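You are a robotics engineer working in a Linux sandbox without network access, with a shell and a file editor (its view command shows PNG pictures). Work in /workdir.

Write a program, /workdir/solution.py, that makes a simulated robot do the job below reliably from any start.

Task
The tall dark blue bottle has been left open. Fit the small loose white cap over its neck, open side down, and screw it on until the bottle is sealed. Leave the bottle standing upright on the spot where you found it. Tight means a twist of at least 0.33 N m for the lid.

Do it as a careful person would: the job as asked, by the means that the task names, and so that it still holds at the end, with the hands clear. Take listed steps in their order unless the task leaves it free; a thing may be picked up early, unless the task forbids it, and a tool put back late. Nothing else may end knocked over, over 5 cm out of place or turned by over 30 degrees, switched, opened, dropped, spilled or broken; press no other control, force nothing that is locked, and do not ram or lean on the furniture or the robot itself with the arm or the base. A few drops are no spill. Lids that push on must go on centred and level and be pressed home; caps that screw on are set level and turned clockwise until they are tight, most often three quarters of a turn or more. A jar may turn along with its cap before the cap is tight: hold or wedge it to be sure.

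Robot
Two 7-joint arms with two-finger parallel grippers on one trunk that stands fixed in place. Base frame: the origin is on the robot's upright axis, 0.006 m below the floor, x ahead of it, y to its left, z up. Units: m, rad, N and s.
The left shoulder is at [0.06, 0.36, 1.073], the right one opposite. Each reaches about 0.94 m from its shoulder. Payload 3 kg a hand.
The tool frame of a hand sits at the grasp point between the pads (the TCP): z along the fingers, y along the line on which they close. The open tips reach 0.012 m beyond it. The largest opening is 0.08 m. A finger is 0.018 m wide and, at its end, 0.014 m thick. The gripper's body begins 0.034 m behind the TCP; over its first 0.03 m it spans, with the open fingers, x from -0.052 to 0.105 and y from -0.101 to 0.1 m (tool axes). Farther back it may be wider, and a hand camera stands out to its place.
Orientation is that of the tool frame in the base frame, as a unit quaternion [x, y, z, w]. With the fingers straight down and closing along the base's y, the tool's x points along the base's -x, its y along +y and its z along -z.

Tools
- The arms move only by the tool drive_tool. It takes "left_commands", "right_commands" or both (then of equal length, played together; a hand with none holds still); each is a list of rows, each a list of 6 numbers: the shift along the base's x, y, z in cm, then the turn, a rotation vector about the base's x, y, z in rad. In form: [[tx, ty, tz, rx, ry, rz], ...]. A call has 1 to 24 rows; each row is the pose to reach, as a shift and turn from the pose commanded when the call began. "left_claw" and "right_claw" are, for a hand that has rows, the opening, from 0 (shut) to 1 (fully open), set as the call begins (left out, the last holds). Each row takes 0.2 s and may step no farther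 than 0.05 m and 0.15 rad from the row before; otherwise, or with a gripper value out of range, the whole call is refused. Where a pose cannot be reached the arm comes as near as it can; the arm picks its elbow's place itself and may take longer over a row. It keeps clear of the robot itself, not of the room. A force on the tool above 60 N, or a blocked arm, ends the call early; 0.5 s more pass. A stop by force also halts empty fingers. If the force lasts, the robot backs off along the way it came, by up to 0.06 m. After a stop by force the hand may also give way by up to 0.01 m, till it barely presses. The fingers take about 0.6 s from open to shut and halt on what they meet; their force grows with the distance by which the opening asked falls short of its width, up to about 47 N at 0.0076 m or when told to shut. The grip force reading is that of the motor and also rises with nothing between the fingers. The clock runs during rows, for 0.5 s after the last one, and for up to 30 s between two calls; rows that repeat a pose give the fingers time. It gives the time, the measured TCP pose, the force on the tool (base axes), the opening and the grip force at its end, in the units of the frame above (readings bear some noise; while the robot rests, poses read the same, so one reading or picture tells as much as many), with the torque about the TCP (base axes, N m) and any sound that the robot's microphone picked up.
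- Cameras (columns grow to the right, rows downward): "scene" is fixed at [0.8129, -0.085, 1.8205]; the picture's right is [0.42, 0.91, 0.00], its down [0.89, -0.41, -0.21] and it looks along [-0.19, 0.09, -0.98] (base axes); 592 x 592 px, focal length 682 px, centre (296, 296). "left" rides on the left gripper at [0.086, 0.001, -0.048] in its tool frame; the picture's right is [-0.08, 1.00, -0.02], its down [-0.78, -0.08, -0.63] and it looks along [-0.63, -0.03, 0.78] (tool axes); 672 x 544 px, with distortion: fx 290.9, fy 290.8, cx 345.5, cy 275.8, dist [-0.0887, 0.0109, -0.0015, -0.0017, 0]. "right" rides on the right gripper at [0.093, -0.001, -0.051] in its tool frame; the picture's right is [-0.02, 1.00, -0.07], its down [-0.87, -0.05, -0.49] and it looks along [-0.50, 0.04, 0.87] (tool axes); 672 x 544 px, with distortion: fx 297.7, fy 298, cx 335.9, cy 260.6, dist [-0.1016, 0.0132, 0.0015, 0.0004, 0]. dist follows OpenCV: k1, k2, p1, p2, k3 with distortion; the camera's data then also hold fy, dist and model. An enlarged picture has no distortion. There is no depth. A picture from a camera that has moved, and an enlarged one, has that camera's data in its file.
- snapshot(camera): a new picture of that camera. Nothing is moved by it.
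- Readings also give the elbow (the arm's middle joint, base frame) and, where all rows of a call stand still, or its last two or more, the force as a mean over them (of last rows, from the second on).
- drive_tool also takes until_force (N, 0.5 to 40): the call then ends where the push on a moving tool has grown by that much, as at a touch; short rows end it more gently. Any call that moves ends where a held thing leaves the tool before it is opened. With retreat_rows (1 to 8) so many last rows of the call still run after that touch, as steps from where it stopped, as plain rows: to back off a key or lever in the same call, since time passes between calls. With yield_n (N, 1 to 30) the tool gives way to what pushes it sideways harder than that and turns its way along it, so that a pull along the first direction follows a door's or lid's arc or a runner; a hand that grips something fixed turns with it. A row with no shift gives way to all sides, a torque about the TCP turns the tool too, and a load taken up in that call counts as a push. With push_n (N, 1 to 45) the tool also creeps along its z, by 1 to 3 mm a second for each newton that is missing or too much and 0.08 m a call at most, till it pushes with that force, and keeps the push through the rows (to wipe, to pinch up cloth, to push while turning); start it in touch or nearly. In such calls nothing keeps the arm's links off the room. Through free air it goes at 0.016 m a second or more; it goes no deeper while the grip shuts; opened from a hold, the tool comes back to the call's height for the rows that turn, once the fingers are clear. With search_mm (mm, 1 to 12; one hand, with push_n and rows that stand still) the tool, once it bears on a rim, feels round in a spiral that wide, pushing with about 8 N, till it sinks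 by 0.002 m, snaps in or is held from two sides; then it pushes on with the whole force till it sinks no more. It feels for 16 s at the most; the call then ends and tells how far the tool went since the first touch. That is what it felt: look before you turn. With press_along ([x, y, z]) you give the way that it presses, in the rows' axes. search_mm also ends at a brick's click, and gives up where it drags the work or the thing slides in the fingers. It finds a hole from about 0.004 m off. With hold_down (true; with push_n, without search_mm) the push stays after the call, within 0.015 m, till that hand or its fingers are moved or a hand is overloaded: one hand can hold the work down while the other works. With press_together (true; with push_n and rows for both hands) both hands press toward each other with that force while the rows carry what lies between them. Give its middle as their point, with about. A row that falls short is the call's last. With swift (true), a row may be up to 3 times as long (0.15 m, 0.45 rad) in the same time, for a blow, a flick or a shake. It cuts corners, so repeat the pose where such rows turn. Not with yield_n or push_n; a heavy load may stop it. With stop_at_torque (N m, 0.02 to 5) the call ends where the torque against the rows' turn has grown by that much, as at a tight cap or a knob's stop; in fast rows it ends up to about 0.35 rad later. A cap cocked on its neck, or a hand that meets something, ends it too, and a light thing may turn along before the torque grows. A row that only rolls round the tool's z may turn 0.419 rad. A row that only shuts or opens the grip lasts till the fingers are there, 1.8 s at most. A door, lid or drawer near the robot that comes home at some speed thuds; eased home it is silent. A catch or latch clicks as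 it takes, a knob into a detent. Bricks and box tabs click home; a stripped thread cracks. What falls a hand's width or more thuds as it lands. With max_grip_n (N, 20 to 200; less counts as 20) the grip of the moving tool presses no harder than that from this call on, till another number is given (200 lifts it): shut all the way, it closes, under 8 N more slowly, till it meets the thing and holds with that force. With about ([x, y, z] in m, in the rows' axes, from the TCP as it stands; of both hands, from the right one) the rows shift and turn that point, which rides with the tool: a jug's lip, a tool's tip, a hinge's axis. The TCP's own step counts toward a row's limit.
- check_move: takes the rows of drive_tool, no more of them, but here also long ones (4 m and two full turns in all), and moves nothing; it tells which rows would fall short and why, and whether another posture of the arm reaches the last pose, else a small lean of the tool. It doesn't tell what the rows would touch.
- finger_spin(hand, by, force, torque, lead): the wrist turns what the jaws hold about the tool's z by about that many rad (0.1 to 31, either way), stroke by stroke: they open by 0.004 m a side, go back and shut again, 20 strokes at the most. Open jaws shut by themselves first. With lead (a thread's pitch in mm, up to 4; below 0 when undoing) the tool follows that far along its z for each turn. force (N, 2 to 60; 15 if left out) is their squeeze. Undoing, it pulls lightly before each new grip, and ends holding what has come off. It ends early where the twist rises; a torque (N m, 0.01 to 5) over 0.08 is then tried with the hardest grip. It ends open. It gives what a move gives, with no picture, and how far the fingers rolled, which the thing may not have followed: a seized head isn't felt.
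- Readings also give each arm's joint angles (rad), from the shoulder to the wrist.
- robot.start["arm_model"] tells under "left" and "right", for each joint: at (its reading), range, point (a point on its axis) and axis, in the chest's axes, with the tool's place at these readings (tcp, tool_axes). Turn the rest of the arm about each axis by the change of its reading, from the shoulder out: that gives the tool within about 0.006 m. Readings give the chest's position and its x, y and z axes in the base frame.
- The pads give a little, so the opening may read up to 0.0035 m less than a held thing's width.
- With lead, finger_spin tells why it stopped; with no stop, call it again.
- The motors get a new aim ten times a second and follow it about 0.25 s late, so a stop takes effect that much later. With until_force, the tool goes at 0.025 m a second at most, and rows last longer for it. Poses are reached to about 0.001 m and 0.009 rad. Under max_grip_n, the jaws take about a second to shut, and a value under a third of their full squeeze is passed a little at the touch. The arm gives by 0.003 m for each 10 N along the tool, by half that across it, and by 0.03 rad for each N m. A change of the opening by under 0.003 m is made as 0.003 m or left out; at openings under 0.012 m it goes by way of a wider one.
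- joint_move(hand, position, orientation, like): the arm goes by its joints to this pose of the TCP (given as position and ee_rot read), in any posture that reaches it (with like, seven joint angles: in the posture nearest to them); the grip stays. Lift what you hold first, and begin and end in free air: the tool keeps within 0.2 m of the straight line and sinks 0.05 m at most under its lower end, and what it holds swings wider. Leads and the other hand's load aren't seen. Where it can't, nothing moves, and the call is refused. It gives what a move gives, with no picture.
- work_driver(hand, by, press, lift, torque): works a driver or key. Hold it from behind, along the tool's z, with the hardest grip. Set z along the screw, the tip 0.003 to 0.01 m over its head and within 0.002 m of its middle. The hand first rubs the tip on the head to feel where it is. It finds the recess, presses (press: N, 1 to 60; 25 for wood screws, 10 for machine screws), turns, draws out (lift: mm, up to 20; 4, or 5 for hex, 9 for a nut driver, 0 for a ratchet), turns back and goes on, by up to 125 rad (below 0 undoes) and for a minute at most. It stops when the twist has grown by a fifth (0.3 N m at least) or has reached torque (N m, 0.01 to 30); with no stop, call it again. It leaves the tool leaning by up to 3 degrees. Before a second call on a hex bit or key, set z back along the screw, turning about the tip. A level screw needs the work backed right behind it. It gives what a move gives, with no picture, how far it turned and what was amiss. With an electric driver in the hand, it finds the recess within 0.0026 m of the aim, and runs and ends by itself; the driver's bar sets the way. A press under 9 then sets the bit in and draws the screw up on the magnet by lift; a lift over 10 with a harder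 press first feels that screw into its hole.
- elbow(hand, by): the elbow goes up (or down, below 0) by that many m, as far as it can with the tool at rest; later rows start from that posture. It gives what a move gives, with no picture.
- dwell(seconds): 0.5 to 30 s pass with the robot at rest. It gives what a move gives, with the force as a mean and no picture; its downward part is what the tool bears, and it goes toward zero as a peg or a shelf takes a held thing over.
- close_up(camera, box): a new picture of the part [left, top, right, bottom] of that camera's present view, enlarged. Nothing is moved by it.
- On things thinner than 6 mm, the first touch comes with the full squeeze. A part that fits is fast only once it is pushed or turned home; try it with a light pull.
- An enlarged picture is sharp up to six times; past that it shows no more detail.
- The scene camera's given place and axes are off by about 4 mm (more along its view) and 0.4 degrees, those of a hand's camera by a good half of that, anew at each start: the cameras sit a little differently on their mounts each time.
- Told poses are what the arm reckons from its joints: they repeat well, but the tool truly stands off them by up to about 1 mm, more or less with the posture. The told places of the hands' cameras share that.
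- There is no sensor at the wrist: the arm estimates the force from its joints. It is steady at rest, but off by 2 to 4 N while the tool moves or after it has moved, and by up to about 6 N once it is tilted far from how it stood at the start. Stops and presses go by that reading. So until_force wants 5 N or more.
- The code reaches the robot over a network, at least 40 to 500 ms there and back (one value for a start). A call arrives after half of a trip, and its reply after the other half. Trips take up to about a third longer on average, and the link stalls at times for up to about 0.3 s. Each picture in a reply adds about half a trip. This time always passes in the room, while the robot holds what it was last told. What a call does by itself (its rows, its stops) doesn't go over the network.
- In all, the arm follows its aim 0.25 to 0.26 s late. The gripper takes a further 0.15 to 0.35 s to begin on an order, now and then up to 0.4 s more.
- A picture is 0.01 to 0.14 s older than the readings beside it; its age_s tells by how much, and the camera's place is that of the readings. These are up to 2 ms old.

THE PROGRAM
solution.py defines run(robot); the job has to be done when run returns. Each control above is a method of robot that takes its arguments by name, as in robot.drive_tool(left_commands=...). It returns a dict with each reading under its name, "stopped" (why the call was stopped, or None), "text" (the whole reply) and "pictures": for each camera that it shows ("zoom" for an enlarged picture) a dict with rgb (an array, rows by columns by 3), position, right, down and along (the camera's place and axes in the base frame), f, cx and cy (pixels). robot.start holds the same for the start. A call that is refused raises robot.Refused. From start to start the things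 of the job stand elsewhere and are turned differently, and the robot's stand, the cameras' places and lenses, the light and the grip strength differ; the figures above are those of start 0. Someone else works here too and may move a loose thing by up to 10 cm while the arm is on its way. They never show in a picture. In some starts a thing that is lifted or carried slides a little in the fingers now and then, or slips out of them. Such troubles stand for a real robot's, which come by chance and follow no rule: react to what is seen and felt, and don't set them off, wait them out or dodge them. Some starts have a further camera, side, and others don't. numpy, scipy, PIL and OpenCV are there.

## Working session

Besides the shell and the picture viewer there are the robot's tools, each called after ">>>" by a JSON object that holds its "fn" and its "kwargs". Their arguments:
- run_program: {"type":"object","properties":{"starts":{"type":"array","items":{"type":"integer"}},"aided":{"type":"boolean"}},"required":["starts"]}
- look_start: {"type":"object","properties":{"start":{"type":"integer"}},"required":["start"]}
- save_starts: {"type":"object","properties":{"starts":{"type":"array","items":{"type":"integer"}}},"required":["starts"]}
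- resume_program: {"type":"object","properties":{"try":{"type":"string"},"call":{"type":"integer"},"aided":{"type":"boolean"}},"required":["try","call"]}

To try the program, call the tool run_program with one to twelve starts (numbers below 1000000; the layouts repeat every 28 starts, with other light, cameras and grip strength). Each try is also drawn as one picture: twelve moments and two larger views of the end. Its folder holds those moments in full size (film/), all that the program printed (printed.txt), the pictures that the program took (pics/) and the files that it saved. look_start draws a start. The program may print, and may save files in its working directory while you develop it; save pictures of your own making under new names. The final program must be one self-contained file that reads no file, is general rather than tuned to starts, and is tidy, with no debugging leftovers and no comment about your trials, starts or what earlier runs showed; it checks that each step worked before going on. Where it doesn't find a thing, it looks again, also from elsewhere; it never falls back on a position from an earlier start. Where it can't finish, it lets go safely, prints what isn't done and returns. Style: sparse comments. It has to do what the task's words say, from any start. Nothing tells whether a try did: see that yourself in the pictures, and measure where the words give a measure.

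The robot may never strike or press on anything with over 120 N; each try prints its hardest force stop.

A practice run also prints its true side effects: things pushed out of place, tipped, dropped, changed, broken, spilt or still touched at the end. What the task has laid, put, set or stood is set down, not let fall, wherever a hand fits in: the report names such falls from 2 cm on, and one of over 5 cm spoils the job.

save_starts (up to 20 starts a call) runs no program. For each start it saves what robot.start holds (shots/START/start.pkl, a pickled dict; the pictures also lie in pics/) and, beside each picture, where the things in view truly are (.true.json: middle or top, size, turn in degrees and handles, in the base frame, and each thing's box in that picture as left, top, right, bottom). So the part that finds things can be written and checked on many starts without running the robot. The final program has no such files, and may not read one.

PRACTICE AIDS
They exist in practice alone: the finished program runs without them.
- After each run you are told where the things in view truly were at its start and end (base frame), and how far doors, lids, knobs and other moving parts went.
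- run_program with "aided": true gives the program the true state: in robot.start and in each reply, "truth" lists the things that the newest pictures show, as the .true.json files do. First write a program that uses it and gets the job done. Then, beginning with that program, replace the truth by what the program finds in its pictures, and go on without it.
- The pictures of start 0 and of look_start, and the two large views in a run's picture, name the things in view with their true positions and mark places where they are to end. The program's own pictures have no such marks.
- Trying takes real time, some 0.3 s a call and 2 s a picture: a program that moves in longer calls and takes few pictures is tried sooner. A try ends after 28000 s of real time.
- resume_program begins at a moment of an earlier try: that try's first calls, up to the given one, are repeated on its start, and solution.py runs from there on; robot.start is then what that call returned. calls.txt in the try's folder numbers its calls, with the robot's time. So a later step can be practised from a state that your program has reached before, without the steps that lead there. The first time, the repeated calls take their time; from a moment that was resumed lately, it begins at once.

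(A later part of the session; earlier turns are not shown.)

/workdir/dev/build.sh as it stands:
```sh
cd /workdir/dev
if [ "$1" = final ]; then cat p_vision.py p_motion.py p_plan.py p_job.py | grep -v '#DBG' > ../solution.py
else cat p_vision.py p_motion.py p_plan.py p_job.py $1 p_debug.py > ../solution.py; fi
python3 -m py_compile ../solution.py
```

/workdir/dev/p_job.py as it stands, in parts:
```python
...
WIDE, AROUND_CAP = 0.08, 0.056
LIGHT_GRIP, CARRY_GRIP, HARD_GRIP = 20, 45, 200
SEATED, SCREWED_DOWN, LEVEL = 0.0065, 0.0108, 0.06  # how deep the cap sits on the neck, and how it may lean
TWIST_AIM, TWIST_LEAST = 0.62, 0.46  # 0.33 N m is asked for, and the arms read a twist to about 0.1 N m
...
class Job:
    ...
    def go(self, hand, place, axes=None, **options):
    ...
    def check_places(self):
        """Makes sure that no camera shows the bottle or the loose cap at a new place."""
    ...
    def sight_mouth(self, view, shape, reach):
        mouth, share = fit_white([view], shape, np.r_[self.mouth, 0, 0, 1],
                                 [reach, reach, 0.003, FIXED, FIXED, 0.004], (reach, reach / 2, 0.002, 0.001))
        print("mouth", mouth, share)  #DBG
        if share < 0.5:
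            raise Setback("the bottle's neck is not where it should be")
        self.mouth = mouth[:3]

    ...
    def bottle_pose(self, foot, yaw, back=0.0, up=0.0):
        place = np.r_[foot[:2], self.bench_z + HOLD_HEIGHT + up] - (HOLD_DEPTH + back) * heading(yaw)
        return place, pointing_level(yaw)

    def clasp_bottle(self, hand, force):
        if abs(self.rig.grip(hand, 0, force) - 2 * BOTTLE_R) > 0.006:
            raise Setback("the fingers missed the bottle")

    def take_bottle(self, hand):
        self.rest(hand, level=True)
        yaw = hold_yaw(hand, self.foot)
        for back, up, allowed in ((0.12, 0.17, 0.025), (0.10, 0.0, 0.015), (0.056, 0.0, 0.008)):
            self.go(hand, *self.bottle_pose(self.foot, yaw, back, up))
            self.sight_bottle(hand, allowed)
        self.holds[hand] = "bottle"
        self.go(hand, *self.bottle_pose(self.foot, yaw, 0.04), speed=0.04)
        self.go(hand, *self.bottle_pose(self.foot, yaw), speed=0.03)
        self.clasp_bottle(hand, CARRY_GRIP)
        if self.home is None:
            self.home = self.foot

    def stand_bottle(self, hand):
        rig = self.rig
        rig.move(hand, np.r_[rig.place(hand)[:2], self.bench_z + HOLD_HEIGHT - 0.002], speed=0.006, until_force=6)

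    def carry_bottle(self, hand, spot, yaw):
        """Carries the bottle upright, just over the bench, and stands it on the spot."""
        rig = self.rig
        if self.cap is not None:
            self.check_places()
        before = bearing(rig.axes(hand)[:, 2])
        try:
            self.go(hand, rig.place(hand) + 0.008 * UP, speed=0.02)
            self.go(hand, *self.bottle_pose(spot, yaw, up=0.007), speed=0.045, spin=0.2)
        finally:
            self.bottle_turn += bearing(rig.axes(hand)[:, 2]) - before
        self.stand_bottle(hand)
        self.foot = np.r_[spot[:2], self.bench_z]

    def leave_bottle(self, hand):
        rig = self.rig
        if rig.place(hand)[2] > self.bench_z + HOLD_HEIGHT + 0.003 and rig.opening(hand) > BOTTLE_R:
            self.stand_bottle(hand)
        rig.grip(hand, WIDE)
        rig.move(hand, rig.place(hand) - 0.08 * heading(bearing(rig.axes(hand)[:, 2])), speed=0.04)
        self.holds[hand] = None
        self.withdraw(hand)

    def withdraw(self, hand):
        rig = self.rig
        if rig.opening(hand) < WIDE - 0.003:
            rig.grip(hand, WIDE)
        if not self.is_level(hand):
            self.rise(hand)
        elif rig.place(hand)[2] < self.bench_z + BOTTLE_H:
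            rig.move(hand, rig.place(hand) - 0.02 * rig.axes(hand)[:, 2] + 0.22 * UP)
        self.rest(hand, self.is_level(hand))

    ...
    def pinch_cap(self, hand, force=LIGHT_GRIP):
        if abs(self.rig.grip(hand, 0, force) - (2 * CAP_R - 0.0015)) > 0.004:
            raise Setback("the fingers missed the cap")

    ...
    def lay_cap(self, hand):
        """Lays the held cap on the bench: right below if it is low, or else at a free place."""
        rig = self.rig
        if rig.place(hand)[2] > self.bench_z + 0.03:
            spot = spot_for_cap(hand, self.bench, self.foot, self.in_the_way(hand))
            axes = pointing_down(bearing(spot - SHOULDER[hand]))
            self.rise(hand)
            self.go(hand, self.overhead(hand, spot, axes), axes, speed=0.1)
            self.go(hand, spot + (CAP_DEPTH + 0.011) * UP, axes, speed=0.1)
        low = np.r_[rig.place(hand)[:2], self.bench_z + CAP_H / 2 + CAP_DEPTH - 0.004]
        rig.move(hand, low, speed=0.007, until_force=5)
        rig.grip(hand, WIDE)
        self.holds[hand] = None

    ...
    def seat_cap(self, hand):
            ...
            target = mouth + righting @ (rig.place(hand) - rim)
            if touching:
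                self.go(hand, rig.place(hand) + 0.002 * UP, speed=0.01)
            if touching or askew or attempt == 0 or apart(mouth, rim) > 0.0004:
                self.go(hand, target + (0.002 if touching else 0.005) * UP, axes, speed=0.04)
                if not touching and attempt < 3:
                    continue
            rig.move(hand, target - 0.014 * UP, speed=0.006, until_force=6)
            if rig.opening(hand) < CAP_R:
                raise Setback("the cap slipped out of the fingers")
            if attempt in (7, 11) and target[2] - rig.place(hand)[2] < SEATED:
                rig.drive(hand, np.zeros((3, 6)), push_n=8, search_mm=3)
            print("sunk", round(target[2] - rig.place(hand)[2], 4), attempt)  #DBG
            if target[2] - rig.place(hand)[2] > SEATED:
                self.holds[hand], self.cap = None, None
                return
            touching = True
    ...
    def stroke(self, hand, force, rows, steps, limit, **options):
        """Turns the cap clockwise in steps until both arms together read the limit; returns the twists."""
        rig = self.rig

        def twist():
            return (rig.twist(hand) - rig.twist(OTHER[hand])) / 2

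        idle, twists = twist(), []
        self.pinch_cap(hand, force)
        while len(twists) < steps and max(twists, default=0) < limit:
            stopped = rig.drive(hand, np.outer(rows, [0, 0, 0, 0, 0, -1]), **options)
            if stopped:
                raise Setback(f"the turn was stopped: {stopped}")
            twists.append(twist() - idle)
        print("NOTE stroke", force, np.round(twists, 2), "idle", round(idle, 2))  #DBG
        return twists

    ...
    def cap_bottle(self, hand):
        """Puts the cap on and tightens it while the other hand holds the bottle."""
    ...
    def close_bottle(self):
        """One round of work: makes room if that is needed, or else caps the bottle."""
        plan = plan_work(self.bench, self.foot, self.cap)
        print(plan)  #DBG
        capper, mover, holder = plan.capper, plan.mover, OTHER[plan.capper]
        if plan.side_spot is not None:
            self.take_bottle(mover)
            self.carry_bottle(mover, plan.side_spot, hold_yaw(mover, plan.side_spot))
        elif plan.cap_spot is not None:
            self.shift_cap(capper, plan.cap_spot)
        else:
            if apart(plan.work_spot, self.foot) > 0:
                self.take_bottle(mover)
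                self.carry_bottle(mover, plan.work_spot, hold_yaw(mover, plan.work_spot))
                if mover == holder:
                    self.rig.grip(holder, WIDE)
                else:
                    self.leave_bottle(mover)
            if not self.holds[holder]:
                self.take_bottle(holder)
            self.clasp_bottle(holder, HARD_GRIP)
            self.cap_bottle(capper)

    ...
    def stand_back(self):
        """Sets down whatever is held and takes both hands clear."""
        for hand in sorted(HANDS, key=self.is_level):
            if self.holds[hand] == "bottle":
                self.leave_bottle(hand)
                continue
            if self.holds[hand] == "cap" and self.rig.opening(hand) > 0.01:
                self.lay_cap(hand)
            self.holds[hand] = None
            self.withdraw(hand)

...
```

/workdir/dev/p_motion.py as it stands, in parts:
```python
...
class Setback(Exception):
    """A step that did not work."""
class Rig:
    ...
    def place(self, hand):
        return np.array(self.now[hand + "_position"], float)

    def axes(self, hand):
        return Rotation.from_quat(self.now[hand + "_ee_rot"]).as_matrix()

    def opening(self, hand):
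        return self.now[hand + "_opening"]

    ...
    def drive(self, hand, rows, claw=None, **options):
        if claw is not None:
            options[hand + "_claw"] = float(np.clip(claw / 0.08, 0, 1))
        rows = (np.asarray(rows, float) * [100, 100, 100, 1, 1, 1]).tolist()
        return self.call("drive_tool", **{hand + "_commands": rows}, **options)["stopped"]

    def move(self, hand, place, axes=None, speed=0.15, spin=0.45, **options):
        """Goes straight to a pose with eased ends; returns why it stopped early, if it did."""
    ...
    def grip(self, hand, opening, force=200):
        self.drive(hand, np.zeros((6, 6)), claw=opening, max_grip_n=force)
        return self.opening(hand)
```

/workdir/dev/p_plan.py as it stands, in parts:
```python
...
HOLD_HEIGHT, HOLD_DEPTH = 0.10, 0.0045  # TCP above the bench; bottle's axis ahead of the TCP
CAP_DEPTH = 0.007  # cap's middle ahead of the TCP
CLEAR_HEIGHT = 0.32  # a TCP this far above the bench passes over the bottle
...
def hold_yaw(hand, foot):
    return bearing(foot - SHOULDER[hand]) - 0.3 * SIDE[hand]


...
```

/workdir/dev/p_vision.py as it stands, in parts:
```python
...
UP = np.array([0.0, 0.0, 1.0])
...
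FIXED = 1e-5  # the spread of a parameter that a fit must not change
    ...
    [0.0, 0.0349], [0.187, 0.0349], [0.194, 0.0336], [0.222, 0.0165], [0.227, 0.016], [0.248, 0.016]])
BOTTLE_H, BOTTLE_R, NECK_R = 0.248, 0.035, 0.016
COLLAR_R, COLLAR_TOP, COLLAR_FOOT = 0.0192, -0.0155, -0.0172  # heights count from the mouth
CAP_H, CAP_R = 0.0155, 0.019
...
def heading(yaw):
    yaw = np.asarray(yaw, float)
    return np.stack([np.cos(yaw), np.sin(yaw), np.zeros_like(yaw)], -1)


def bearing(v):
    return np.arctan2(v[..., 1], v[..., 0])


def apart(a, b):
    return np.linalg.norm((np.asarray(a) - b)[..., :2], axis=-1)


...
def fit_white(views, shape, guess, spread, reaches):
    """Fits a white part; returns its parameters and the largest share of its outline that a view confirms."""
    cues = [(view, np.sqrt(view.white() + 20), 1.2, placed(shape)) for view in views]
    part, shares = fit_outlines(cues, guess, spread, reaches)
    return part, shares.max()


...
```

>>> {"fn": "run_program", "kwargs": {"starts": [13,1,3,6,8,9], "aided": true}}

```text
start 13: the program ran to its end; ended at 289 s after 133 calls; force stops 0; side effects: none; picture: runs/011_start13/film.png
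truly, at the start (base frame, m): release agent bottle middle [0.696, -0.569, 0.866], turned 168.0 degrees
truly, at the end (base frame, m): release agent bottle middle [0.696, -0.569, 0.866], turned 167.0 degrees
sunk 0.0006 3
sunk 0.0094 4
NOTE stroke 20 [-0.04 -0.03 -0.14 -0.04] idle 0.14
NOTE stroke 20 [-0.05 -0.07 -0.04  0.06] idle 0.18
NOTE stroke 20 [-0.04  0.72] idle 0.16
NOTE stroke 200 [0.26 0.4  0.66] idle 0.09
NOTE depth 12.1 lean 0.4
Done: the cap is tight and the bottle stands where it was found.
cpu 7.8

start 1: the program ran to its end; ended at 196 s after 99 calls; force stops 0; side effects: none; picture: runs/011_start1/film.png
truly, at the start (base frame, m): release agent bottle middle [0.866, 0.015, 0.877], turned 136.0 degrees
truly, at the end (base frame, m): release agent bottle middle [0.858, 0.02, 0.877], turned 137.0 degrees
sunk 0.0096 3
NOTE stroke 20 [-0.01 -0.06 -0.08  0.03] idle 0.18
NOTE stroke 20 [-0.05 -0.08 -0.04 -0.01] idle 0.15
NOTE stroke 20 [0.23 0.43] idle 0.01
NOTE stroke 200 [0.26 0.39 0.52 0.64] idle 0.07
NOTE depth 12.1 lean 0.5
Done: the cap is tight and the bottle stands where it was found.
cpu 6.2

start 3: the program ran to its end; ended at 435 s after 194 calls; force stops 0; side effects: none; picture: runs/011_start3/film.png
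truly, at the start (base frame, m): release agent bottle middle [0.74, -0.197, 0.861], turned -93.0 degrees
truly, at the end (base frame, m): release agent bottle middle [0.741, -0.198, 0.861], turned -96.0 degrees
Setback: the right hand did not get there: stopped in row 8 (right hand): the held thing left the tool; the commanded pose is now the measured one
sunk 0.0098 3
NOTE stroke 20 [-0.02  0.05 -0.01  0.01] idle 0.23
NOTE stroke 20 [-0.04 -0.02 -0.05 -0.04] idle 0.21
NOTE stroke 20 [-0.04  0.51] idle 0.21
NOTE stroke 200 [0.17 0.4  0.54 0.84] idle 0.16
NOTE depth 12.2 lean 0.2
Done: the cap is tight and the bottle stands where it was found.
cpu 13.3

start 6: the program ran to its end; ended at 184 s after 90 calls; force stops 0; side effects: none; picture: runs/011_start6/film.png
truly, at the start (base frame, m): release agent bottle middle [0.848, 0.046, 0.862], turned -25.0 degrees
truly, at the end (base frame, m): release agent bottle middle [0.848, 0.047, 0.862], turned -24.0 degrees
sunk 0.0092 1
NOTE stroke 20 [-0.06 -0.02 -0.12 -0.02] idle -0.15
NOTE stroke 20 [0.01 0.05 0.05 0.03] idle -0.19
NOTE stroke 20 [0.15 0.84] idle -0.11
NOTE stroke 200 [0.18 0.34 0.44 0.62] idle -0.03
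NOTE depth 12.3 lean 0.1
Done: the cap is tight and the bottle stands where it was found.
cpu 5.6

start 8: the program ran to its end; ended at 217 s after 118 calls; force stops 0; side effects: none; picture: runs/011_start8/film.png
truly, at the start (base frame, m): release agent bottle middle [0.823, -0.138, 0.863], turned 86.0 degrees
truly, at the end (base frame, m): release agent bottle middle [0.822, -0.139, 0.863], turned 85.0 degrees
sunk 0.0021 1
sunk 0.0094 2
NOTE stroke 20 [ 0.03  0.04 -0.01  0.08] idle 0.02
NOTE stroke 20 [0.01 0.04 0.1  0.1 ] idle 0.0
NOTE stroke 20 [-0.    0.48] idle 0.07
NOTE stroke 200 [0.2  0.43 0.66] idle -0.03
NOTE depth 11.4 lean 0.2
Done: the cap is tight and the bottle stands where it was found.
cpu 9.1

start 9: the program ran to its end; ended at 230 s after 120 calls; force stops 0; side effects: none; picture: runs/011_start9/film.png
truly, at the start (base frame, m): release agent bottle middle [0.811, -0.083, 0.872], turned 13.0 degrees
truly, at the end (base frame, m): release agent bottle middle [0.816, -0.086, 0.872], turned 5.0 degrees
sunk 0.0107 1
NOTE stroke 20 [0.02 0.04 0.06 0.02] idle 0.04
NOTE stroke 20 [0.02 0.04 0.06 0.06] idle -0.01
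NOTE stroke 20 [0.11 0.54] idle 0.2
NOTE stroke 200 [0.19 0.37 0.59 0.65] idle 0.03
NOTE depth 11.9 lean 0.0
Done: the cap is tight and the bottle stands where it was found.
cpu 9.1
```

```bash
cd /workdir && cat > dev/lg.sh <<'E'
# usage: lg.sh run_start from to
f=$(ls -d /workdir/runs/0*$(echo $1 | cut -d_ -f1)_start$(echo $1 | cut -d_ -f2))/log.txt
sed -n "/^  #$2 /,/^  #$3 /p" $f | sed "s/'head pan, tilt: [^']*',\? \?//; s/ \[\]\$//; s/ q=\[[^]]*\]//; s/drive_tool //; s/; the commanded.*//" | cut -c1-${4:-220}
E
echo S1; sh dev/lg.sh 11_1 4 26; sh dev/lg.sh 11_1 80 99; echo; echo S3; grep -n -B12 -A22 '^Setback' runs/011_start3/log.txt | sed "s/'head pan, tilt: [^']*',\? \?//; s/ q=\[[^]]*\]//" | cut -c1-200
```

```text
S1
  #4 t=11.6 joint_move {'position': [0.602, 0.22, 1.173], 'orientation': [0.664, -0.243, 0.664, 0.243], 'like': [-0.9, 0.8, 1.2, 2.2, 2.4, 0.7, -0.4]} L [0.6024, 0.2204, 1.1732] F[-1.8, -1.3, -1.9] T[-0.23, 0.1, -0.05] o
  #5 t=14.6  L [0.7716, 0.097, 1.0222] F[-1.8, -2.6, -1.7] T[-0.14, 0.07, 0.01] o=0.0801 g=0.0 
  #6 snap left [([0.866, 0.015, 0.877], 136.0, 0)]
sight bottle [0.8661 0.0139 0.7527] 1.0
  #7 t=17.5  L [0.7859, 0.0806, 0.8526] F[-0.3, -2.9, -2.7] T[-0.33, 0.07, -0.11] o=0.0801 g=0.0 
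  #8 snap left [([0.866, 0.015, 0.877], 136.0, 0)]
sight bottle [0.867  0.0141 0.753 ] 1.0
  #9 t=19.6  L [0.821, 0.0537, 0.8527] F[-2.2, -2.0, -2.5] T[-0.49, 0.18, 0.03] o=0.0801 g=0.0 
  #10 snap left [([0.866, 0.015, 0.877], 136.0, 0)]
sight bottle [0.8667 0.0148 0.7535] 0.9687499999999999
  #11 t=21.7  L [0.8329, 0.0438, 0.8526] F[-1.3, -2.5, -2.4] T[-0.35, 0.11, 0.07] o=0.0801 g=0.0 
  #12 t=24.3  L [0.8639, 0.0174, 0.8531] F[-1.4, -1.3, -1.5] T[-0.41, 0.22, -0.06] o=0.0801 g=0.0 
  #13 t=26.7 {'max_grip_n': 45, 'left_claw': 0.0} L [0.8636, 0.0172, 0.8527] F[-3.0, -0.8, -1.2] T[-0.31, 0.28, -0.03] o=0.069 g=38.9 
  #14 snap scene [([0.866, 0.015, 0.877], 136.0, 0)]
  #15 snap right [([0.866, 0.015, 0.877], 136.0, 0)]
  #16 snap left [([0.866, 0.015, 0.877], 136.0, 0)]
check cap [ 0.6897 -0.1111  0.7604] 2.0 ('scene', 'right')
  #17 t=29.7  L [0.864, 0.0175, 0.8603] F[-1.4, -0.9, -7.7] T[-0.41, 0.15, -0.23] o=0.069 g=38.8 
  #18 t=33.1  L [0.7701, 0.0408, 0.8608] F[-0.7, -1.6, -7.3] T[-0.24, 0.21, -0.22] o=0.069 g=39.1 
  #19 t=36.4  L [0.6767, 0.0623, 0.8591] F[-1.2, -1.4, -7.1] T[-0.25, 0.24, -0.27] o=0.069 g=38.5 
  #20 t=39.4 {'until_force': 6} L [0.6762, 0.0624, 0.8525] F[-0.6, -1.8, -6.5] T[-0.22, 0.18, -0.16] o=0.069 g=39.4 ["stopped in row 10 (left hand): the force on the tool changed by as much as was asked
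  #21 t=41.6 {'max_grip_n': 200, 'left_claw': 1.0} L [0.6762, 0.0623, 0.8525] F[-0.8, -1.8, -2.7] T[-0.26, 0.19, -0.14] o=0.0801 g=0.0 
  #22 t=44.0 {'max_grip_n': 200, 'left_claw': 0.0} L [0.6758, 0.0619, 0.8526] F[-1.6, -2.4, -3.0] T[-0.25, 0.14, -0.13] o=0.069 g=38.7 
  #23 t=46.9  R [0.69, -0.1081, 1.072] F[-0.9, -0.1, 0.6] T[0.1, 0.06, 0.13] o=0.0801 g=0.1 
  #24 snap right [([0.677, 0.06, 0.877], 133.0, 0)]
sight cap [ 0.6882 -0.1094  0.7616 -0.     -0.      1.0109] 0.96
  #25 t=50.0 {'right_claw': 1.0} R [0.6883, -0.1098, 0.8789] F[-0.6, -1.0, 3.2] T[0.19, 0.09, 0.18] o=0.0801 g=0.0 
  #26 snap right [([0.677, 0.06, 0.877], 133.0, 0)]
  #80 t=154.8  R [0.6772, 0.0591, 1.0268] F[0.0, 0.2, 0.0] T[0.04, 0.16, 0.07] o=0.0798 g=0.1 
  #81 t=156.5  R [0.6773, 0.0592, 1.0724] F[-0.1, 0.0, -1.5] T[-0.13, 0.17, 0.09] o=0.0798 g=0.0 
  #82 t=159.9  R [0.4744, -0.1617, 1.1826] F[-1.3, 1.2, 0.2] T[-0.03, -0.06, 0.28] o=0.0798 g=0.1 
  #83 t=161.6  L [0.6762, 0.0626, 0.8606] F[-1.4, -2.6, -7.1] T[-0.31, 0.26, -0.01] o=0.069 g=38.8 
  #84 t=165.2  L [0.7678, 0.0398, 0.8625] F[-8.1, -0.4, 5.2] T[-0.13, 0.71, -0.12] o=0.0699 g=38.8 
  #85 t=168.6  L [0.864, 0.0177, 0.8622] F[-9.2, -0.7, 7.3] T[-0.24, 0.52, 0.0] o=0.0699 g=38.8 
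  #86 t=170.0  L [0.8636, 0.0179, 0.8621] F[-8.4, -0.8, 12.1] T[-0.27, 0.49, 0.0] o=0.0699 g=38.2 
  #87 t=171.8 {'until_force': 6} L [0.8637, 0.0173, 0.8617] F[-3.4, -2.5, -1.9] T[-0.37, 0.13, -0.18] o=0.0696 g=37.6 ["stopped in row 5 (left hand): the force on the tool changed by as much as was asked
  #88 t=173.5  R [0.5015, -0.2312, 1.183] F[-0.1, 2.6, 1.6] T[-0.33, 0.07, 0.08] o=0.0798 g=0.1 
  #89 t=175.2 {'until_force': 6} L [0.8636, 0.0174, 0.8617] F[-2.2, -1.2, -5.7] T[-0.16, -0.05, -0.14] o=0.0696 g=37.4 ["stopped in row 5 (left hand): the force on the tool changed by as much as was asked
  #90 t=177.6 {'max_grip_n': 200, 'left_claw': 1.0} L [0.8642, 0.0178, 0.862] F[-2.6, -0.8, -2.1] T[-0.13, -0.09, -0.13] o=0.0801 g=0.1 
  #91 t=180.7  L [0.8034, 0.0695, 0.8619] F[-1.8, -2.6, -1.0] T[-0.25, 0.26, 0.06] o=0.0801 g=0.0 
  #92 t=183.4  L [0.7881, 0.0827, 1.0812] F[-2.0, -1.5, -2.0] T[-0.42, 0.05, 0.01] o=0.0801 g=0.0 
  #93 t=186.5  L [0.602, 0.2187, 1.1735] F[-0.6, -2.7, -2.5] T[-0.25, 0.05, -0.07] o=0.0801 g=0.0 
  #94 t=187.8  L [0.602, 0.2186, 1.1735] F[-0.5, -2.7, -2.4] T[-0.24, 0.07, -0.07] o=0.0801 g=0.0 
  #95 t=193.4 joint_move {'position': [0.505, 0.244, 1.183], 'orientation': [0.201, 0.98, 0.0, 0.0], 'like': [0.2, -0.2, 0.1, 2.0, 0.0, 1.35, 0.3]} L [0.5051, 0.2436, 1.1835] F[1.4, -1.9, 0.6] T[0.15, 0.24, -0.05] o=0.08
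  #96 t=194.7  R [0.5015, -0.2309, 1.183] F[-1.2, 0.5, 0.1] T[-0.21, -0.04, 0.21] o=0.0798 g=0.0 
  #97 snap scene [([0.858, 0.02, 0.877], 137.0, 0)]
  #98 snap right [([0.858, 0.02, 0.877], 137.0, 0)]
  #99 snap left [([0.858, 0.02, 0.877], 137.0, 0)]

S3
103-sight cap [ 0.7589 -0.281   0.7461 -0.      0.      0.9936] 1.0
104-  #80 t=176.0 drive_tool {'right_claw': 1.0} R [0.7589, -0.2818, 0.7884] F[-1.7, 0.6, 0.6] T[-0.21, -0.18, -0.09] o=0.08 g=0.0 
105-  #81 snap right [([0.759, -0.089, 0.861], -89.0, 0)]
106-sight cap [ 0.759  -0.2804  0.7454 -0.     -0.      0.9883] 0.94
107-  joint [ 0.7595 -0.2805  0.7448  0.      0.      0.9967] 0.98
108-  #82 t=179.8 drive_tool {'right_claw': 0.7} R [0.7594, -0.2806, 0.7518] F[-1.5, -0.6, 1.4] T[0.06, -0.14, 0.06] o=0.056 g=0.1 
109-  #83 snap right [([0.759, -0.089, 0.861], -89.0, 0)]
110-sight cap [ 0.7601 -0.2802  0.7443 -0.     -0.      0.9959] 1.0
111-  joint [ 0.7599 -0.2804  0.7444 -0.     -0.      0.9966] 0.98
112-  #84 t=184.6 drive_tool {'max_grip_n': 20, 'right_claw': 0.0} R [0.7594, -0.2805, 0.752] F[-1.5, -0.7, 1.5] T[0.06, -0.13, 0.05] o=0.0371 g=15.9 
113-  #85 t=186.8 drive_tool  R [0.7592, -0.2802, 0.7768] F[-0.9, 0.4, -1.4] T[-0.01, -0.08, 0.01] o=0.0371 g=16.1 
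114-  #86 t=189.1 drive_tool  R [0.7592, -0.2798, 0.9099] F[-2.5, 0.8, -0.3] T[-0.03, -0.16, -0.02] o=0.0282 g=0.1 ['heard: thud', 'stopped in row 8 (right hand): the held thing left the tool; the com
115:Setback: the right hand did not get there: stopped in row 8 (right hand): the held thing left the tool; the commanded pose is now the measured one
116-  #87 snap scene [([0.759, -0.089, 0.861], -89.0, 0)]
117-  #88 snap right [([0.759, -0.089, 0.861], -89.0, 0)]
118-  #89 snap left [([0.759, -0.089, 0.861], -89.0, 0)]
119-  #90 t=193.5 drive_tool  R [0.759, -0.28, 0.9346] F[-0.8, 0.7, -1.6] T[-0.08, 0.02, -0.11] o=0.0 g=32.0 
120-  #91 t=196.3 drive_tool  R [0.7588, -0.28, 1.0571] F[-2.1, 0.2, -2.0] T[-0.02, -0.19, -0.13] o=0.0 g=32.3 
121-  #92 t=197.8 drive_tool  R [0.7604, -0.2904, 1.0565] F[-0.5, 1.5, 0.4] T[-0.23, 0.16, -0.15] o=0.0 g=32.3 
122-  #93 t=202.2 drive_tool  R [0.7608, -0.2899, 0.7648] F[-1.5, 0.8, 6.2] T[-0.08, -0.06, -0.02] o=0.0 g=31.5 
123-  #94 t=203.8 drive_tool  R [0.7608, -0.2899, 0.7648] F[-1.3, 0.0, 10.2] T[-0.08, 0.0, 0.04] o=0.0 g=32.1 
124-  #95 t=205.5 drive_tool {'until_force': 5} R [0.7601, -0.2902, 0.7652] F[-0.7, 1.6, 0.0] T[-0.14, 0.03, 0.0] o=0.0 g=32.0 ["stopped in row 4 (right hand): the force on the tool changed by as much
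125-  #96 t=208.4 drive_tool {'max_grip_n': 200, 'right_claw': 1.0} R [0.7596, -0.2899, 0.7648] F[-1.6, 0.2, 0.1] T[0.0, -0.11, -0.13] o=0.08 g=0.2 
126-  #97 t=210.6 drive_tool  R [0.7594, -0.2898, 0.7894] F[0.8, 1.2, -1.0] T[0.0, 0.06, -0.11] o=0.08 g=0.2 
127-  #98 t=214.9 drive_tool  R [0.7593, -0.2901, 1.0572] F[-2.1, 1.5, -1.9] T[-0.19, -0.16, -0.09] o=0.08 g=0.1 
128-  #99 t=218.2 drive_tool  R [0.509, -0.2602, 1.1829] F[-0.9, 1.2, -1.1] T[-0.02, -0.04, 0.0] o=0.08 g=0.1 
129-  #100 t=220.8 drive_tool {'max_grip_n': 200, 'left_claw': 1.0} L [0.7573, -0.0868, 0.8382] F[4.2, 1.1, -5.4] T[-0.13, -0.51, -0.6] o=0.08 g=0.1 
130-  #101 t=224.4 drive_tool  L [0.7061, -0.0247, 0.8383] F[2.3, -0.7, -3.7] T[-0.22, -0.59, -0.3] o=0.08 g=0.1 
131-  #102 t=227.3 drive_tool  L [0.6925, -0.0102, 1.0578] F[3.9, 2.1, -4.4] T[-0.07, -0.3, -0.65] o=0.08 g=0.0 
132-  #103 t=230.3 drive_tool  L [0.5711, 0.1312, 1.1726] F[3.7, 0.6, -4.5] T[-0.18, -0.39, -0.34] o=0.08 g=0.2 
133-  #104 t=231.9 drive_tool  L [0.5712, 0.1311, 1.1735] F[3.1, 0.7, -4.9] T[-0.12, -0.57, -0.3] o=0.08 g=0.0 
134-  #105 t=236.9 joint_move {'position': [0.48, 0.172, 1.183], 'orientation': [0.282, 0.959, 0.0, 0.0], 'like': [0.2, -0.2, 0.1, 2.0, 0.0, 1.35, 0.3]} L [0.4795, 0.1721, 1.1831] F[1.2, -0.6, -1.1] T
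135-  #106 t=238.4 drive_tool  R [0.5094, -0.2603, 1.1829] F[-1.5, 1.2, -0.5] T[-0.19, -0.09, -0.01] o=0.08 g=0.0 
136-  #107 snap scene [([0.76, -0.09, 0.861], -89.0, 0)]
137-  #108 snap right [([0.76, -0.09, 0.861], -89.0, 0)]
```

View /workdir/runs/011_start3/film.png

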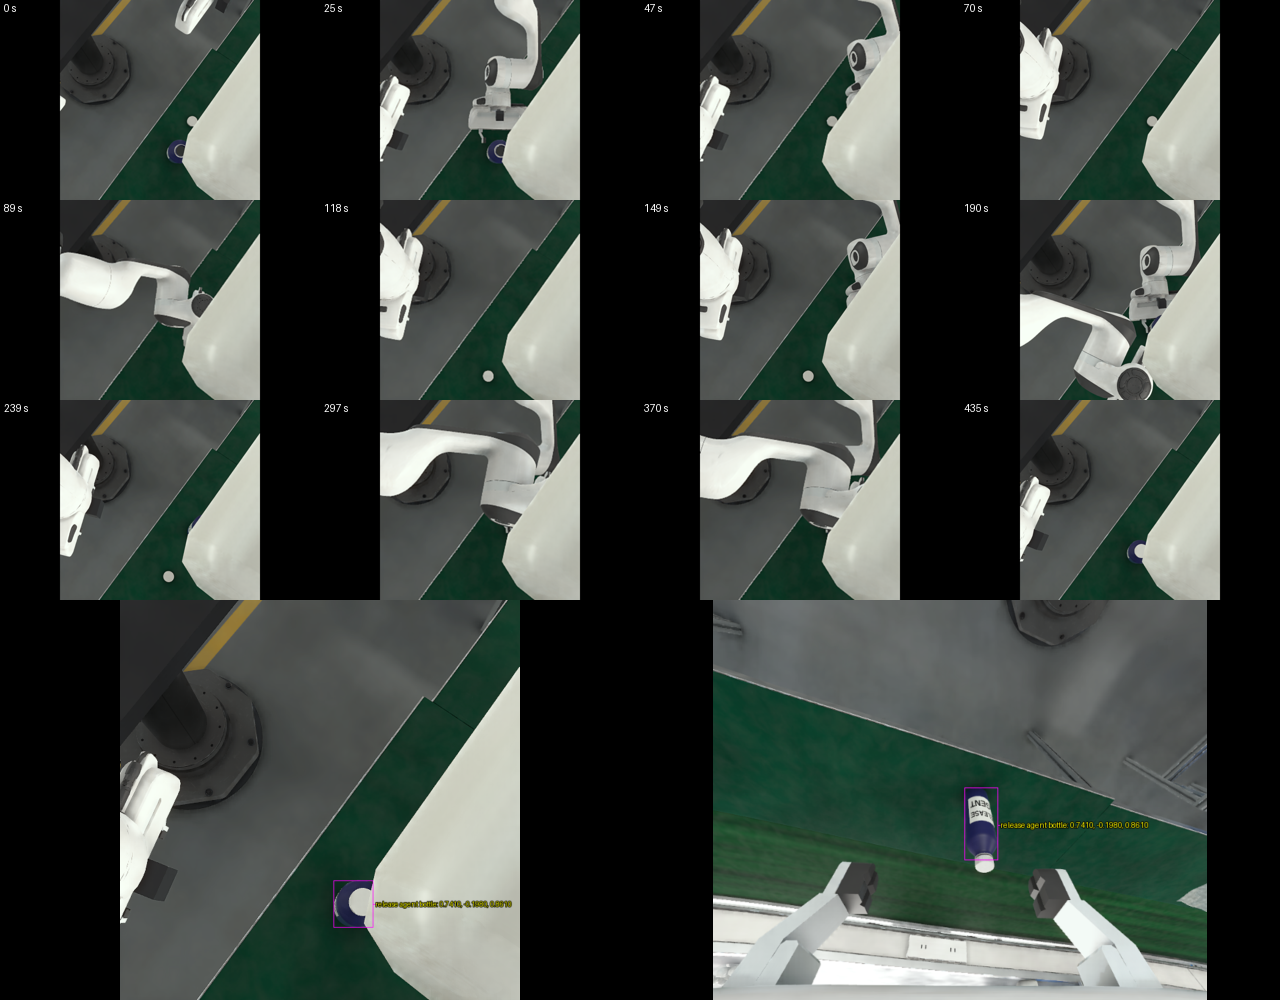

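```bash
cd /workdir && echo S9; grep -v snap runs/011_start9/log.txt | grep -E '^  #[0-9]+ .* [LR] \[0\.[0-9]*, -?0\.[0-9]*, 0\.8[3-6]' | sed "s/'head pan, tilt: [^']*',\? \?//; s/ q=\[[^]]*\]//" | cut -c1-170; grep snap runs/011_start9/log.txt | awk '{print $1,$4,$5,$6,$7,$8}' | uniq -f1; for s in 8 13 9; do echo S$s; grep -E '^(held|mouth|miss|sunk|seat|  joint)' runs/011_start$s/log.txt; done
```

```text
S9
  #34 t=61.8 drive_tool  R [0.7302, -0.1458, 0.8486] F[0.4, 2.5, 5.2] T[-0.19, -0.15, -0.21] o=0.0799 g=0.0 
  #36 t=63.9 drive_tool  R [0.7654, -0.1188, 0.8485] F[0.5, 2.0, 6.2] T[-0.39, -0.09, -0.25] o=0.0799 g=0.0 
  #38 t=65.9 drive_tool  R [0.7764, -0.1103, 0.8482] F[0.7, 2.1, 5.5] T[-0.37, -0.16, -0.15] o=0.0799 g=0.0 
  #39 t=68.5 drive_tool  R [0.8087, -0.0847, 0.8487] F[1.6, 2.5, 5.0] T[-0.47, -0.32, -0.13] o=0.0799 g=0.0 
  #40 t=71.9 drive_tool {'max_grip_n': 45, 'right_claw': 0.0} R [0.8086, -0.0847, 0.8488] F[1.6, 3.2, 5.5] T[-0.54, -0.26, -0.16] o=0.0689 g=40.9 
  #45 t=75.3 drive_tool  R [0.8089, -0.0847, 0.856] F[0.6, 0.4, -2.6] T[-0.25, -0.33, -0.3] o=0.0689 g=40.9 
  #46 t=79.4 drive_tool  R [0.717, 0.0064, 0.8557] F[1.9, 3.6, 1.1] T[-0.32, 0.02, -0.13] o=0.0689 g=41.7 
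  #47 t=82.5 drive_tool {'until_force': 6} R [0.7171, 0.0066, 0.8488] F[3.2, 3.1, 1.9] T[-0.36, -0.18, 0.11] o=0.0689 g=41.0 ["stopped in row 10 (right hand): the force o
  #48 t=84.8 drive_tool {'max_grip_n': 200, 'right_claw': 1.0} R [0.7171, 0.0065, 0.8488] F[1.6, 2.4, 5.5] T[-0.44, -0.1, 0.0] o=0.0799 g=0.0 
  #49 t=87.6 drive_tool {'max_grip_n': 200, 'right_claw': 0.0} R [0.7175, 0.0062, 0.8488] F[2.3, 0.9, 5.4] T[-0.29, -0.22, 0.08] o=0.0686 g=67.1 
  #106 t=201.8 drive_tool  R [0.7168, 0.0071, 0.8567] F[1.7, 2.2, -1.8] T[-0.34, -0.17, -0.3] o=0.0686 g=67.0 
  #107 t=206.0 drive_tool  R [0.809, -0.0852, 0.855] F[1.9, 2.4, -1.4] T[-0.48, -0.05, -0.19] o=0.0686 g=66.8 
  #108 t=208.6 drive_tool {'until_force': 6} R [0.8092, -0.0856, 0.849] F[1.6, 2.2, 1.5] T[-0.46, 0.04, 0.0] o=0.0686 g=67.0 ["stopped in row 9 (right hand): the force on
  #110 t=212.5 drive_tool {'max_grip_n': 200, 'right_claw': 1.0} R [0.8092, -0.0856, 0.849] F[0.7, 2.8, 6.6] T[-0.55, 0.28, -0.17] o=0.0797 g=0.2 
  #111 t=215.6 drive_tool  R [0.7454, -0.1341, 0.8497] F[1.7, 0.8, 6.1] T[-0.31, 0.01, -0.07] o=0.0797 g=0.1 
#4 [([0.811, -0.083, 0.872], 13.0, 0)]
#51 [([0.719, 0.009, 0.872], 22.0, 0)]
#62 [([0.72, 0.009, 0.872], 22.0, 0)]
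#87 [([0.719, 0.009, 0.872], 22.0, 0)]
#117 [([0.816, -0.086, 0.872], 5.0, 0)]
S8
  joint [ 0.6602 -0.084   0.7467  0.      0.      1.017 ] 0.96
  joint [ 0.66   -0.0837  0.747  -0.     -0.      1.0109] 0.92
  joint [ 0.7397  0.1794  0.7472 -0.      0.      1.0129] 0.9
  joint [ 0.7397  0.1794  0.7473 -0.      0.      1.0099] 0.92
held cap [-0.4485 -0.0511  7.8719] [-0.305  -0.6451] 0.9
mouth [ 0.7082 -0.0104  0.9891  0.     -0.      1.0004] 0.8666666666666667
miss [ -2.596   -0.5602 -34.4387] False
held cap [-0.6244 -0.1393  7.6797] [-0.2048 -0.4717] 0.84
mouth [ 0.7082 -0.0107  0.9887 -0.     -0.      0.9999] 0.85
miss [-0.0934 -0.0099 -5.355 ] False
sunk 0.0021 1
held cap [-0.9866  0.1336  7.7635] [-0.8845 -1.1345] 0.88
mouth [ 0.7083 -0.0103  0.9886 -0.     -0.      1.    ] 0.7833333333333333
miss [ 1.5831 -0.7409  0.    ] True
sunk 0.0094 2
seat [ 0.7102 -0.011   0.9852  0.0033 -0.0124  1.0099] 0.88 0.9860554914856874 0.9 depth 0.008609143692136466
seat [ 0.7108 -0.0107  0.984   0.002  -0.0092  1.0099] 0.9 0.9860021007766847 0.8666666666666667 depth 0.009780744447257593
seat [ 0.7109 -0.0102  0.9824 -0.0042 -0.0037  1.0099] 0.9 0.9856312718240721 0.9 depth 0.01100613544015979
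seat [ 0.7106 -0.0109  0.9823 -0.0013 -0.0012  1.0099] 0.84 0.985989107275733 0.8333333333333334 depth 0.011461866593769097
seat [ 0.7105 -0.0113  0.9822 -0.0024  0.0019  1.0099] 0.7 0.9858252454754015 0.8333333333333334 depth 0.011380874821613061
S13
  joint [ 0.4399 -0.5482  0.7506  0.      0.      0.9962] 0.98
  joint [ 0.4403 -0.5485  0.7499  0.      0.      0.9964] 0.94
held cap [-0.9951  0.1638  8.5492] [ 0.1875 -0.8068] 0.92
mouth [ 0.6085 -0.3403  0.9906  0.     -0.      0.9993] 0.9666666666666667
miss [ -2.8907  -0.1936 -38.8729] False
held cap [-1.6313  0.2888  8.718 ] [ 0.1293 -0.9735] 0.88
mouth [ 0.6091 -0.3403  0.9899 -0.     -0.      0.9998] 0.9166666666666666
miss [ 0.2316 -0.6223 -6.2501] False
held cap [-1.3125  0.2491  8.673 ] [ 0.211  -0.1893] 0.88
mouth [ 0.6094 -0.3404  0.9899  0.     -0.      1.    ] 0.9166666666666666
miss [-0.4797  0.5153 -4.9118] False
held cap [-1.3345  0.2214  8.4831] [ 0.2519 -0.7625] 0.88
mouth [ 0.6093 -0.3402  0.9899  0.     -0.      1.    ] 0.9166666666666666
miss [ 0.1376 -0.3195 -4.9244] False
sunk 0.0006 3
held cap [-1.7214  0.0827  8.7718] [ 0.317  -1.1173] 0.92
mouth [ 0.6092 -0.3403  0.9901  0.     -0.      1.    ] 0.8833333333333333
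miss [1.137 0.176 0.   ] True
sunk 0.0094 4
seat [ 0.6099 -0.3404  0.9878  0.0091 -0.0001  0.9964] 0.88 0.9891913718342505 0.8666666666666667 depth 0.009150438146782146
seat [ 0.6099 -0.3406  0.9864  0.0089  0.0006  0.9964] 0.94 0.9889854077709013 0.8333333333333334 depth 0.010381524859454837
seat [ 0.6099 -0.3403  0.9849  0.0052  0.0022  0.9964] 0.82 0.9886396807479212 0.8666666666666667 depth 0.01146585997632995
seat [ 0.6096 -0.3399  0.9847 -0.004   0.0043  0.9964] 0.9 0.9890564027038685 1.0 depth 0.012070452977722877
seat [ 0.6097 -0.3401  0.985   0.0033  0.0053  0.9964] 0.86 0.9893387887046358 0.9333333333333333 depth 0.012070629899554063
S9
  joint [0.6789 0.0255 0.7558 0.     0.     1.0071] 0.92
  joint [0.6788 0.0258 0.7561 0.     0.     1.0004] 0.98
  joint [0.7205 0.2    0.7559 0.     0.     1.0053] 0.92
  joint [ 0.7206  0.2     0.7559 -0.      0.      1.0019] 0.92
held cap [-1.2177  0.0987  7.0772] [ 0.0973 -1.2019] 0.9
mouth [ 0.7188  0.0094  0.9972 -0.     -0.      1.0002] 0.8833333333333333
miss [ -2.3234   0.3483 -36.4859] False
held cap [-1.3073 -0.416   6.9688] [-0.1816 -1.5466] 0.88
mouth [ 0.7189  0.0089  0.9969  0.     -0.      0.9999] 0.9333333333333333
miss [-0.0981  0.0539 -5.5198] False
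sunk 0.0107 1
seat [ 0.7197  0.009   0.9941 -0.0003 -0.0152  1.0019] 0.86 0.995270448043609 0.9666666666666667 depth 0.008892853199366467
seat [ 0.7197  0.0091  0.9928  0.0013 -0.0072  1.0019] 0.92 0.9951992899263029 0.9 depth 0.010134266435983329
seat [ 0.7199  0.0088  0.9916 -0.0034 -0.0022  1.0019] 0.92 0.9952868682842616 1.0 depth 0.011403254114963644
seat [ 0.7197  0.009   0.9912 -0.0003 -0.0006  1.0019] 0.9 0.9953193436703888 0.9333333333333333 depth 0.01189056996570189
seat [0.7195 0.0087 0.9913 0.0007 0.0005 1.0019] 0.88 0.9954431345600775 0.8666666666666667 depth 0.01185975449566131
```

```bash
cd /workdir && python3 - <<'E'
def sub(p,*pairs):
    s=open(p).read()
    for a,b in pairs:
        assert s.count(a)==1,(a,s.count(a))
        s=s.replace(a,b)
    open(p,'w').write(s)
open('dev/ed.py','w').write('''def sub(p,*pairs):
    p='/workdir/dev/'+p; s=open(p).read()
    for a,b in pairs:
        if isinstance(a,tuple):
            i=s.index(a[0]); j=s.index(a[1],i); s=s[:i]+b+s[j:]
        else:
            assert s.count(a)==1,(a,s.count(a))
            s=s.replace(a,b)
    open(p,'w').write(s)
''')
import sys; sys.path.insert(0,'dev'); from ed import sub
sub('p_vision.py',("BOTTLE_H, BOTTLE_R, NECK_R = 0.248,","BOTTLE_H, BOTTLE_R, NECK_R = 0.247,"),("= 0.0192, -0.0155","= 0.0194, -0.0155"))
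sub('p_motion.py',('''        self.drive(hand, np.zeros((6, 6)), claw=opening, max_grip_n=force)
        return self.opening(hand)
''','''        self.drive(hand, np.zeros((6, 6)), claw=opening, max_grip_n=force)

    def grips(self, hand, radius):
        return abs(self.opening(hand) + 0.001 - 2 * radius) < 0.005 and self.now[hand + "_finger_force"] > 5

    def touch_down(self, hand, z):
        """Lowers what is held until it bears, which is expected with the TCP at the height z."""
        for _ in range(3):
            self.move(hand, np.r_[self.place(hand)[:2], z - 0.003], speed=0.006, until_force=6)
            if self.place(hand)[2] < z + 0.002:
                break
'''))
sub('p_job.py',
(("    def clasp_bottle","    def take_bottle"),'''    def clasp_bottle(self, hand):
        self.rig.grip(hand, 0, HARD_GRIP)
        if not self.rig.grips(hand, BOTTLE_R):
            raise Setback("the fingers missed the bottle")

'''),
("self.clasp_bottle(hand, CARRY_GRIP)","self.clasp_bottle(hand)"),
("LIGHT_GRIP, CARRY_GRIP, HARD_GRIP = 20, 45, 200","LIGHT_GRIP, HARD_GRIP = 20, 200"),
(("    def stand_bottle","    def withdraw"),'''    def stand_bottle(self, hand):
        """Sets the bottle down and opens the fingers round it."""
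        if self.rig.grips(hand, BOTTLE_R) and self.rig.place(hand)[2] > self.bench_z + HOLD_HEIGHT + 0.003:
            self.rig.touch_down(hand, self.bench_z + HOLD_HEIGHT)
        if self.rig.opening(hand) < WIDE - 0.003:
            self.rig.grip(hand, WIDE)

    def carry_bottle(self, hand, spot, yaw):
        """Carries the bottle upright, just over the bench, and stands it on the spot between the open fingers."""
        rig = self.rig
        if self.cap is not None:
            self.check_places()
        for _ in range(6):
            before = bearing(rig.axes(hand)[:, 2])
            stopped = (rig.move(hand, rig.place(hand) + CARRY_HEIGHT * UP, speed=0.02)
                       or rig.move(hand, *self.bottle_pose(spot, yaw, up=CARRY_HEIGHT), 0.025, 0.15, until_force=8))
            if stopped: print("NOTE carry", stopped)  #DBG
            self.stand_bottle(hand)
            now = bearing(rig.axes(hand)[:, 2])
            self.bottle_turn += now - before
            self.foot = np.r_[rig.place(hand)[:2], self.bench_z] + HOLD_DEPTH * heading(now)
            if apart(self.foot, spot) < 0.005:
                return
            self.go(hand, *self.bottle_pose(self.foot, now), speed=0.03)
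            self.clasp_bottle(hand)
        raise Setback("the bottle could not be carried there")

    def leave_bottle(self, hand):
        rig = self.rig
        self.stand_bottle(hand)
        rig.move(hand, rig.place(hand) - 0.08 * heading(bearing(rig.axes(hand)[:, 2])), speed=0.04)
        self.holds[hand] = None
        self.withdraw(hand)

'''),
('''        if abs(self.rig.grip(hand, 0, force) - (2 * CAP_R - 0.0015)) > 0.004:
''','''        self.rig.grip(hand, 0, force)
        if not self.rig.grips(hand, CAP_R):
'''),
('''        low = np.r_[rig.place(hand)[:2], self.bench_z + CAP_H / 2 + CAP_DEPTH - 0.004]
        rig.move(hand, low, speed=0.007, until_force=5)
''','''        rig.touch_down(hand, self.bench_z + CAP_H / 2 + CAP_DEPTH)
'''),
("if rig.opening(hand) < CAP_R:","if not rig.grips(hand, CAP_R):"),
('''self.holds[hand] == "cap" and self.rig.opening(hand) > 0.01''','''self.holds[hand] == "cap" and self.rig.grips(hand, CAP_R)'''),
('''        mouth, share = fit_white([view], shape, np.r_[self.mouth, 0, 0, 1],
                                 [reach, reach, 0.003, FIXED, FIXED, 0.004], (reach, reach / 2, 0.002, 0.001))''',
'''        mouth, share = fit_white([view], shape, np.r_[self.mouth[:2], self.bench_z + BOTTLE_H, 0, 0, self.cap_size],
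                                 [reach, reach, 0.001, FIXED, FIXED, 0.015], (reach, reach / 2, 0.002, 0.001))'''),
(("            if apart(plan.work_spot, self.foot) > 0:","            self.cap_bottle(capper)"),'''            if apart(plan.work_spot, self.foot) > 0:
                self.take_bottle(mover)
                self.carry_bottle(mover, plan.work_spot, hold_yaw(mover, plan.work_spot))
                if mover == holder:
                    self.go(holder, *self.bottle_pose(self.foot, hold_yaw(holder, self.foot)), speed=0.03)
                    self.clasp_bottle(holder)
                else:
                    self.leave_bottle(mover)
            if not self.holds[holder]:
                self.take_bottle(holder)
'''),
("= 0.0065, 0.0108, 0.06","= 0.0065, 0.0105, 0.06"),
)
sub('p_plan.py',("CAP_DEPTH = 0.007","CARRY_HEIGHT = 0.014\nCAP_DEPTH = 0.007"))
E
sed -i 's/print("NOTE stroke", force/print("NOTE stroke" if force > 20 else "stroke", force/' dev/p_job.py; sh dev/build.sh
```

```text
(no output)
```

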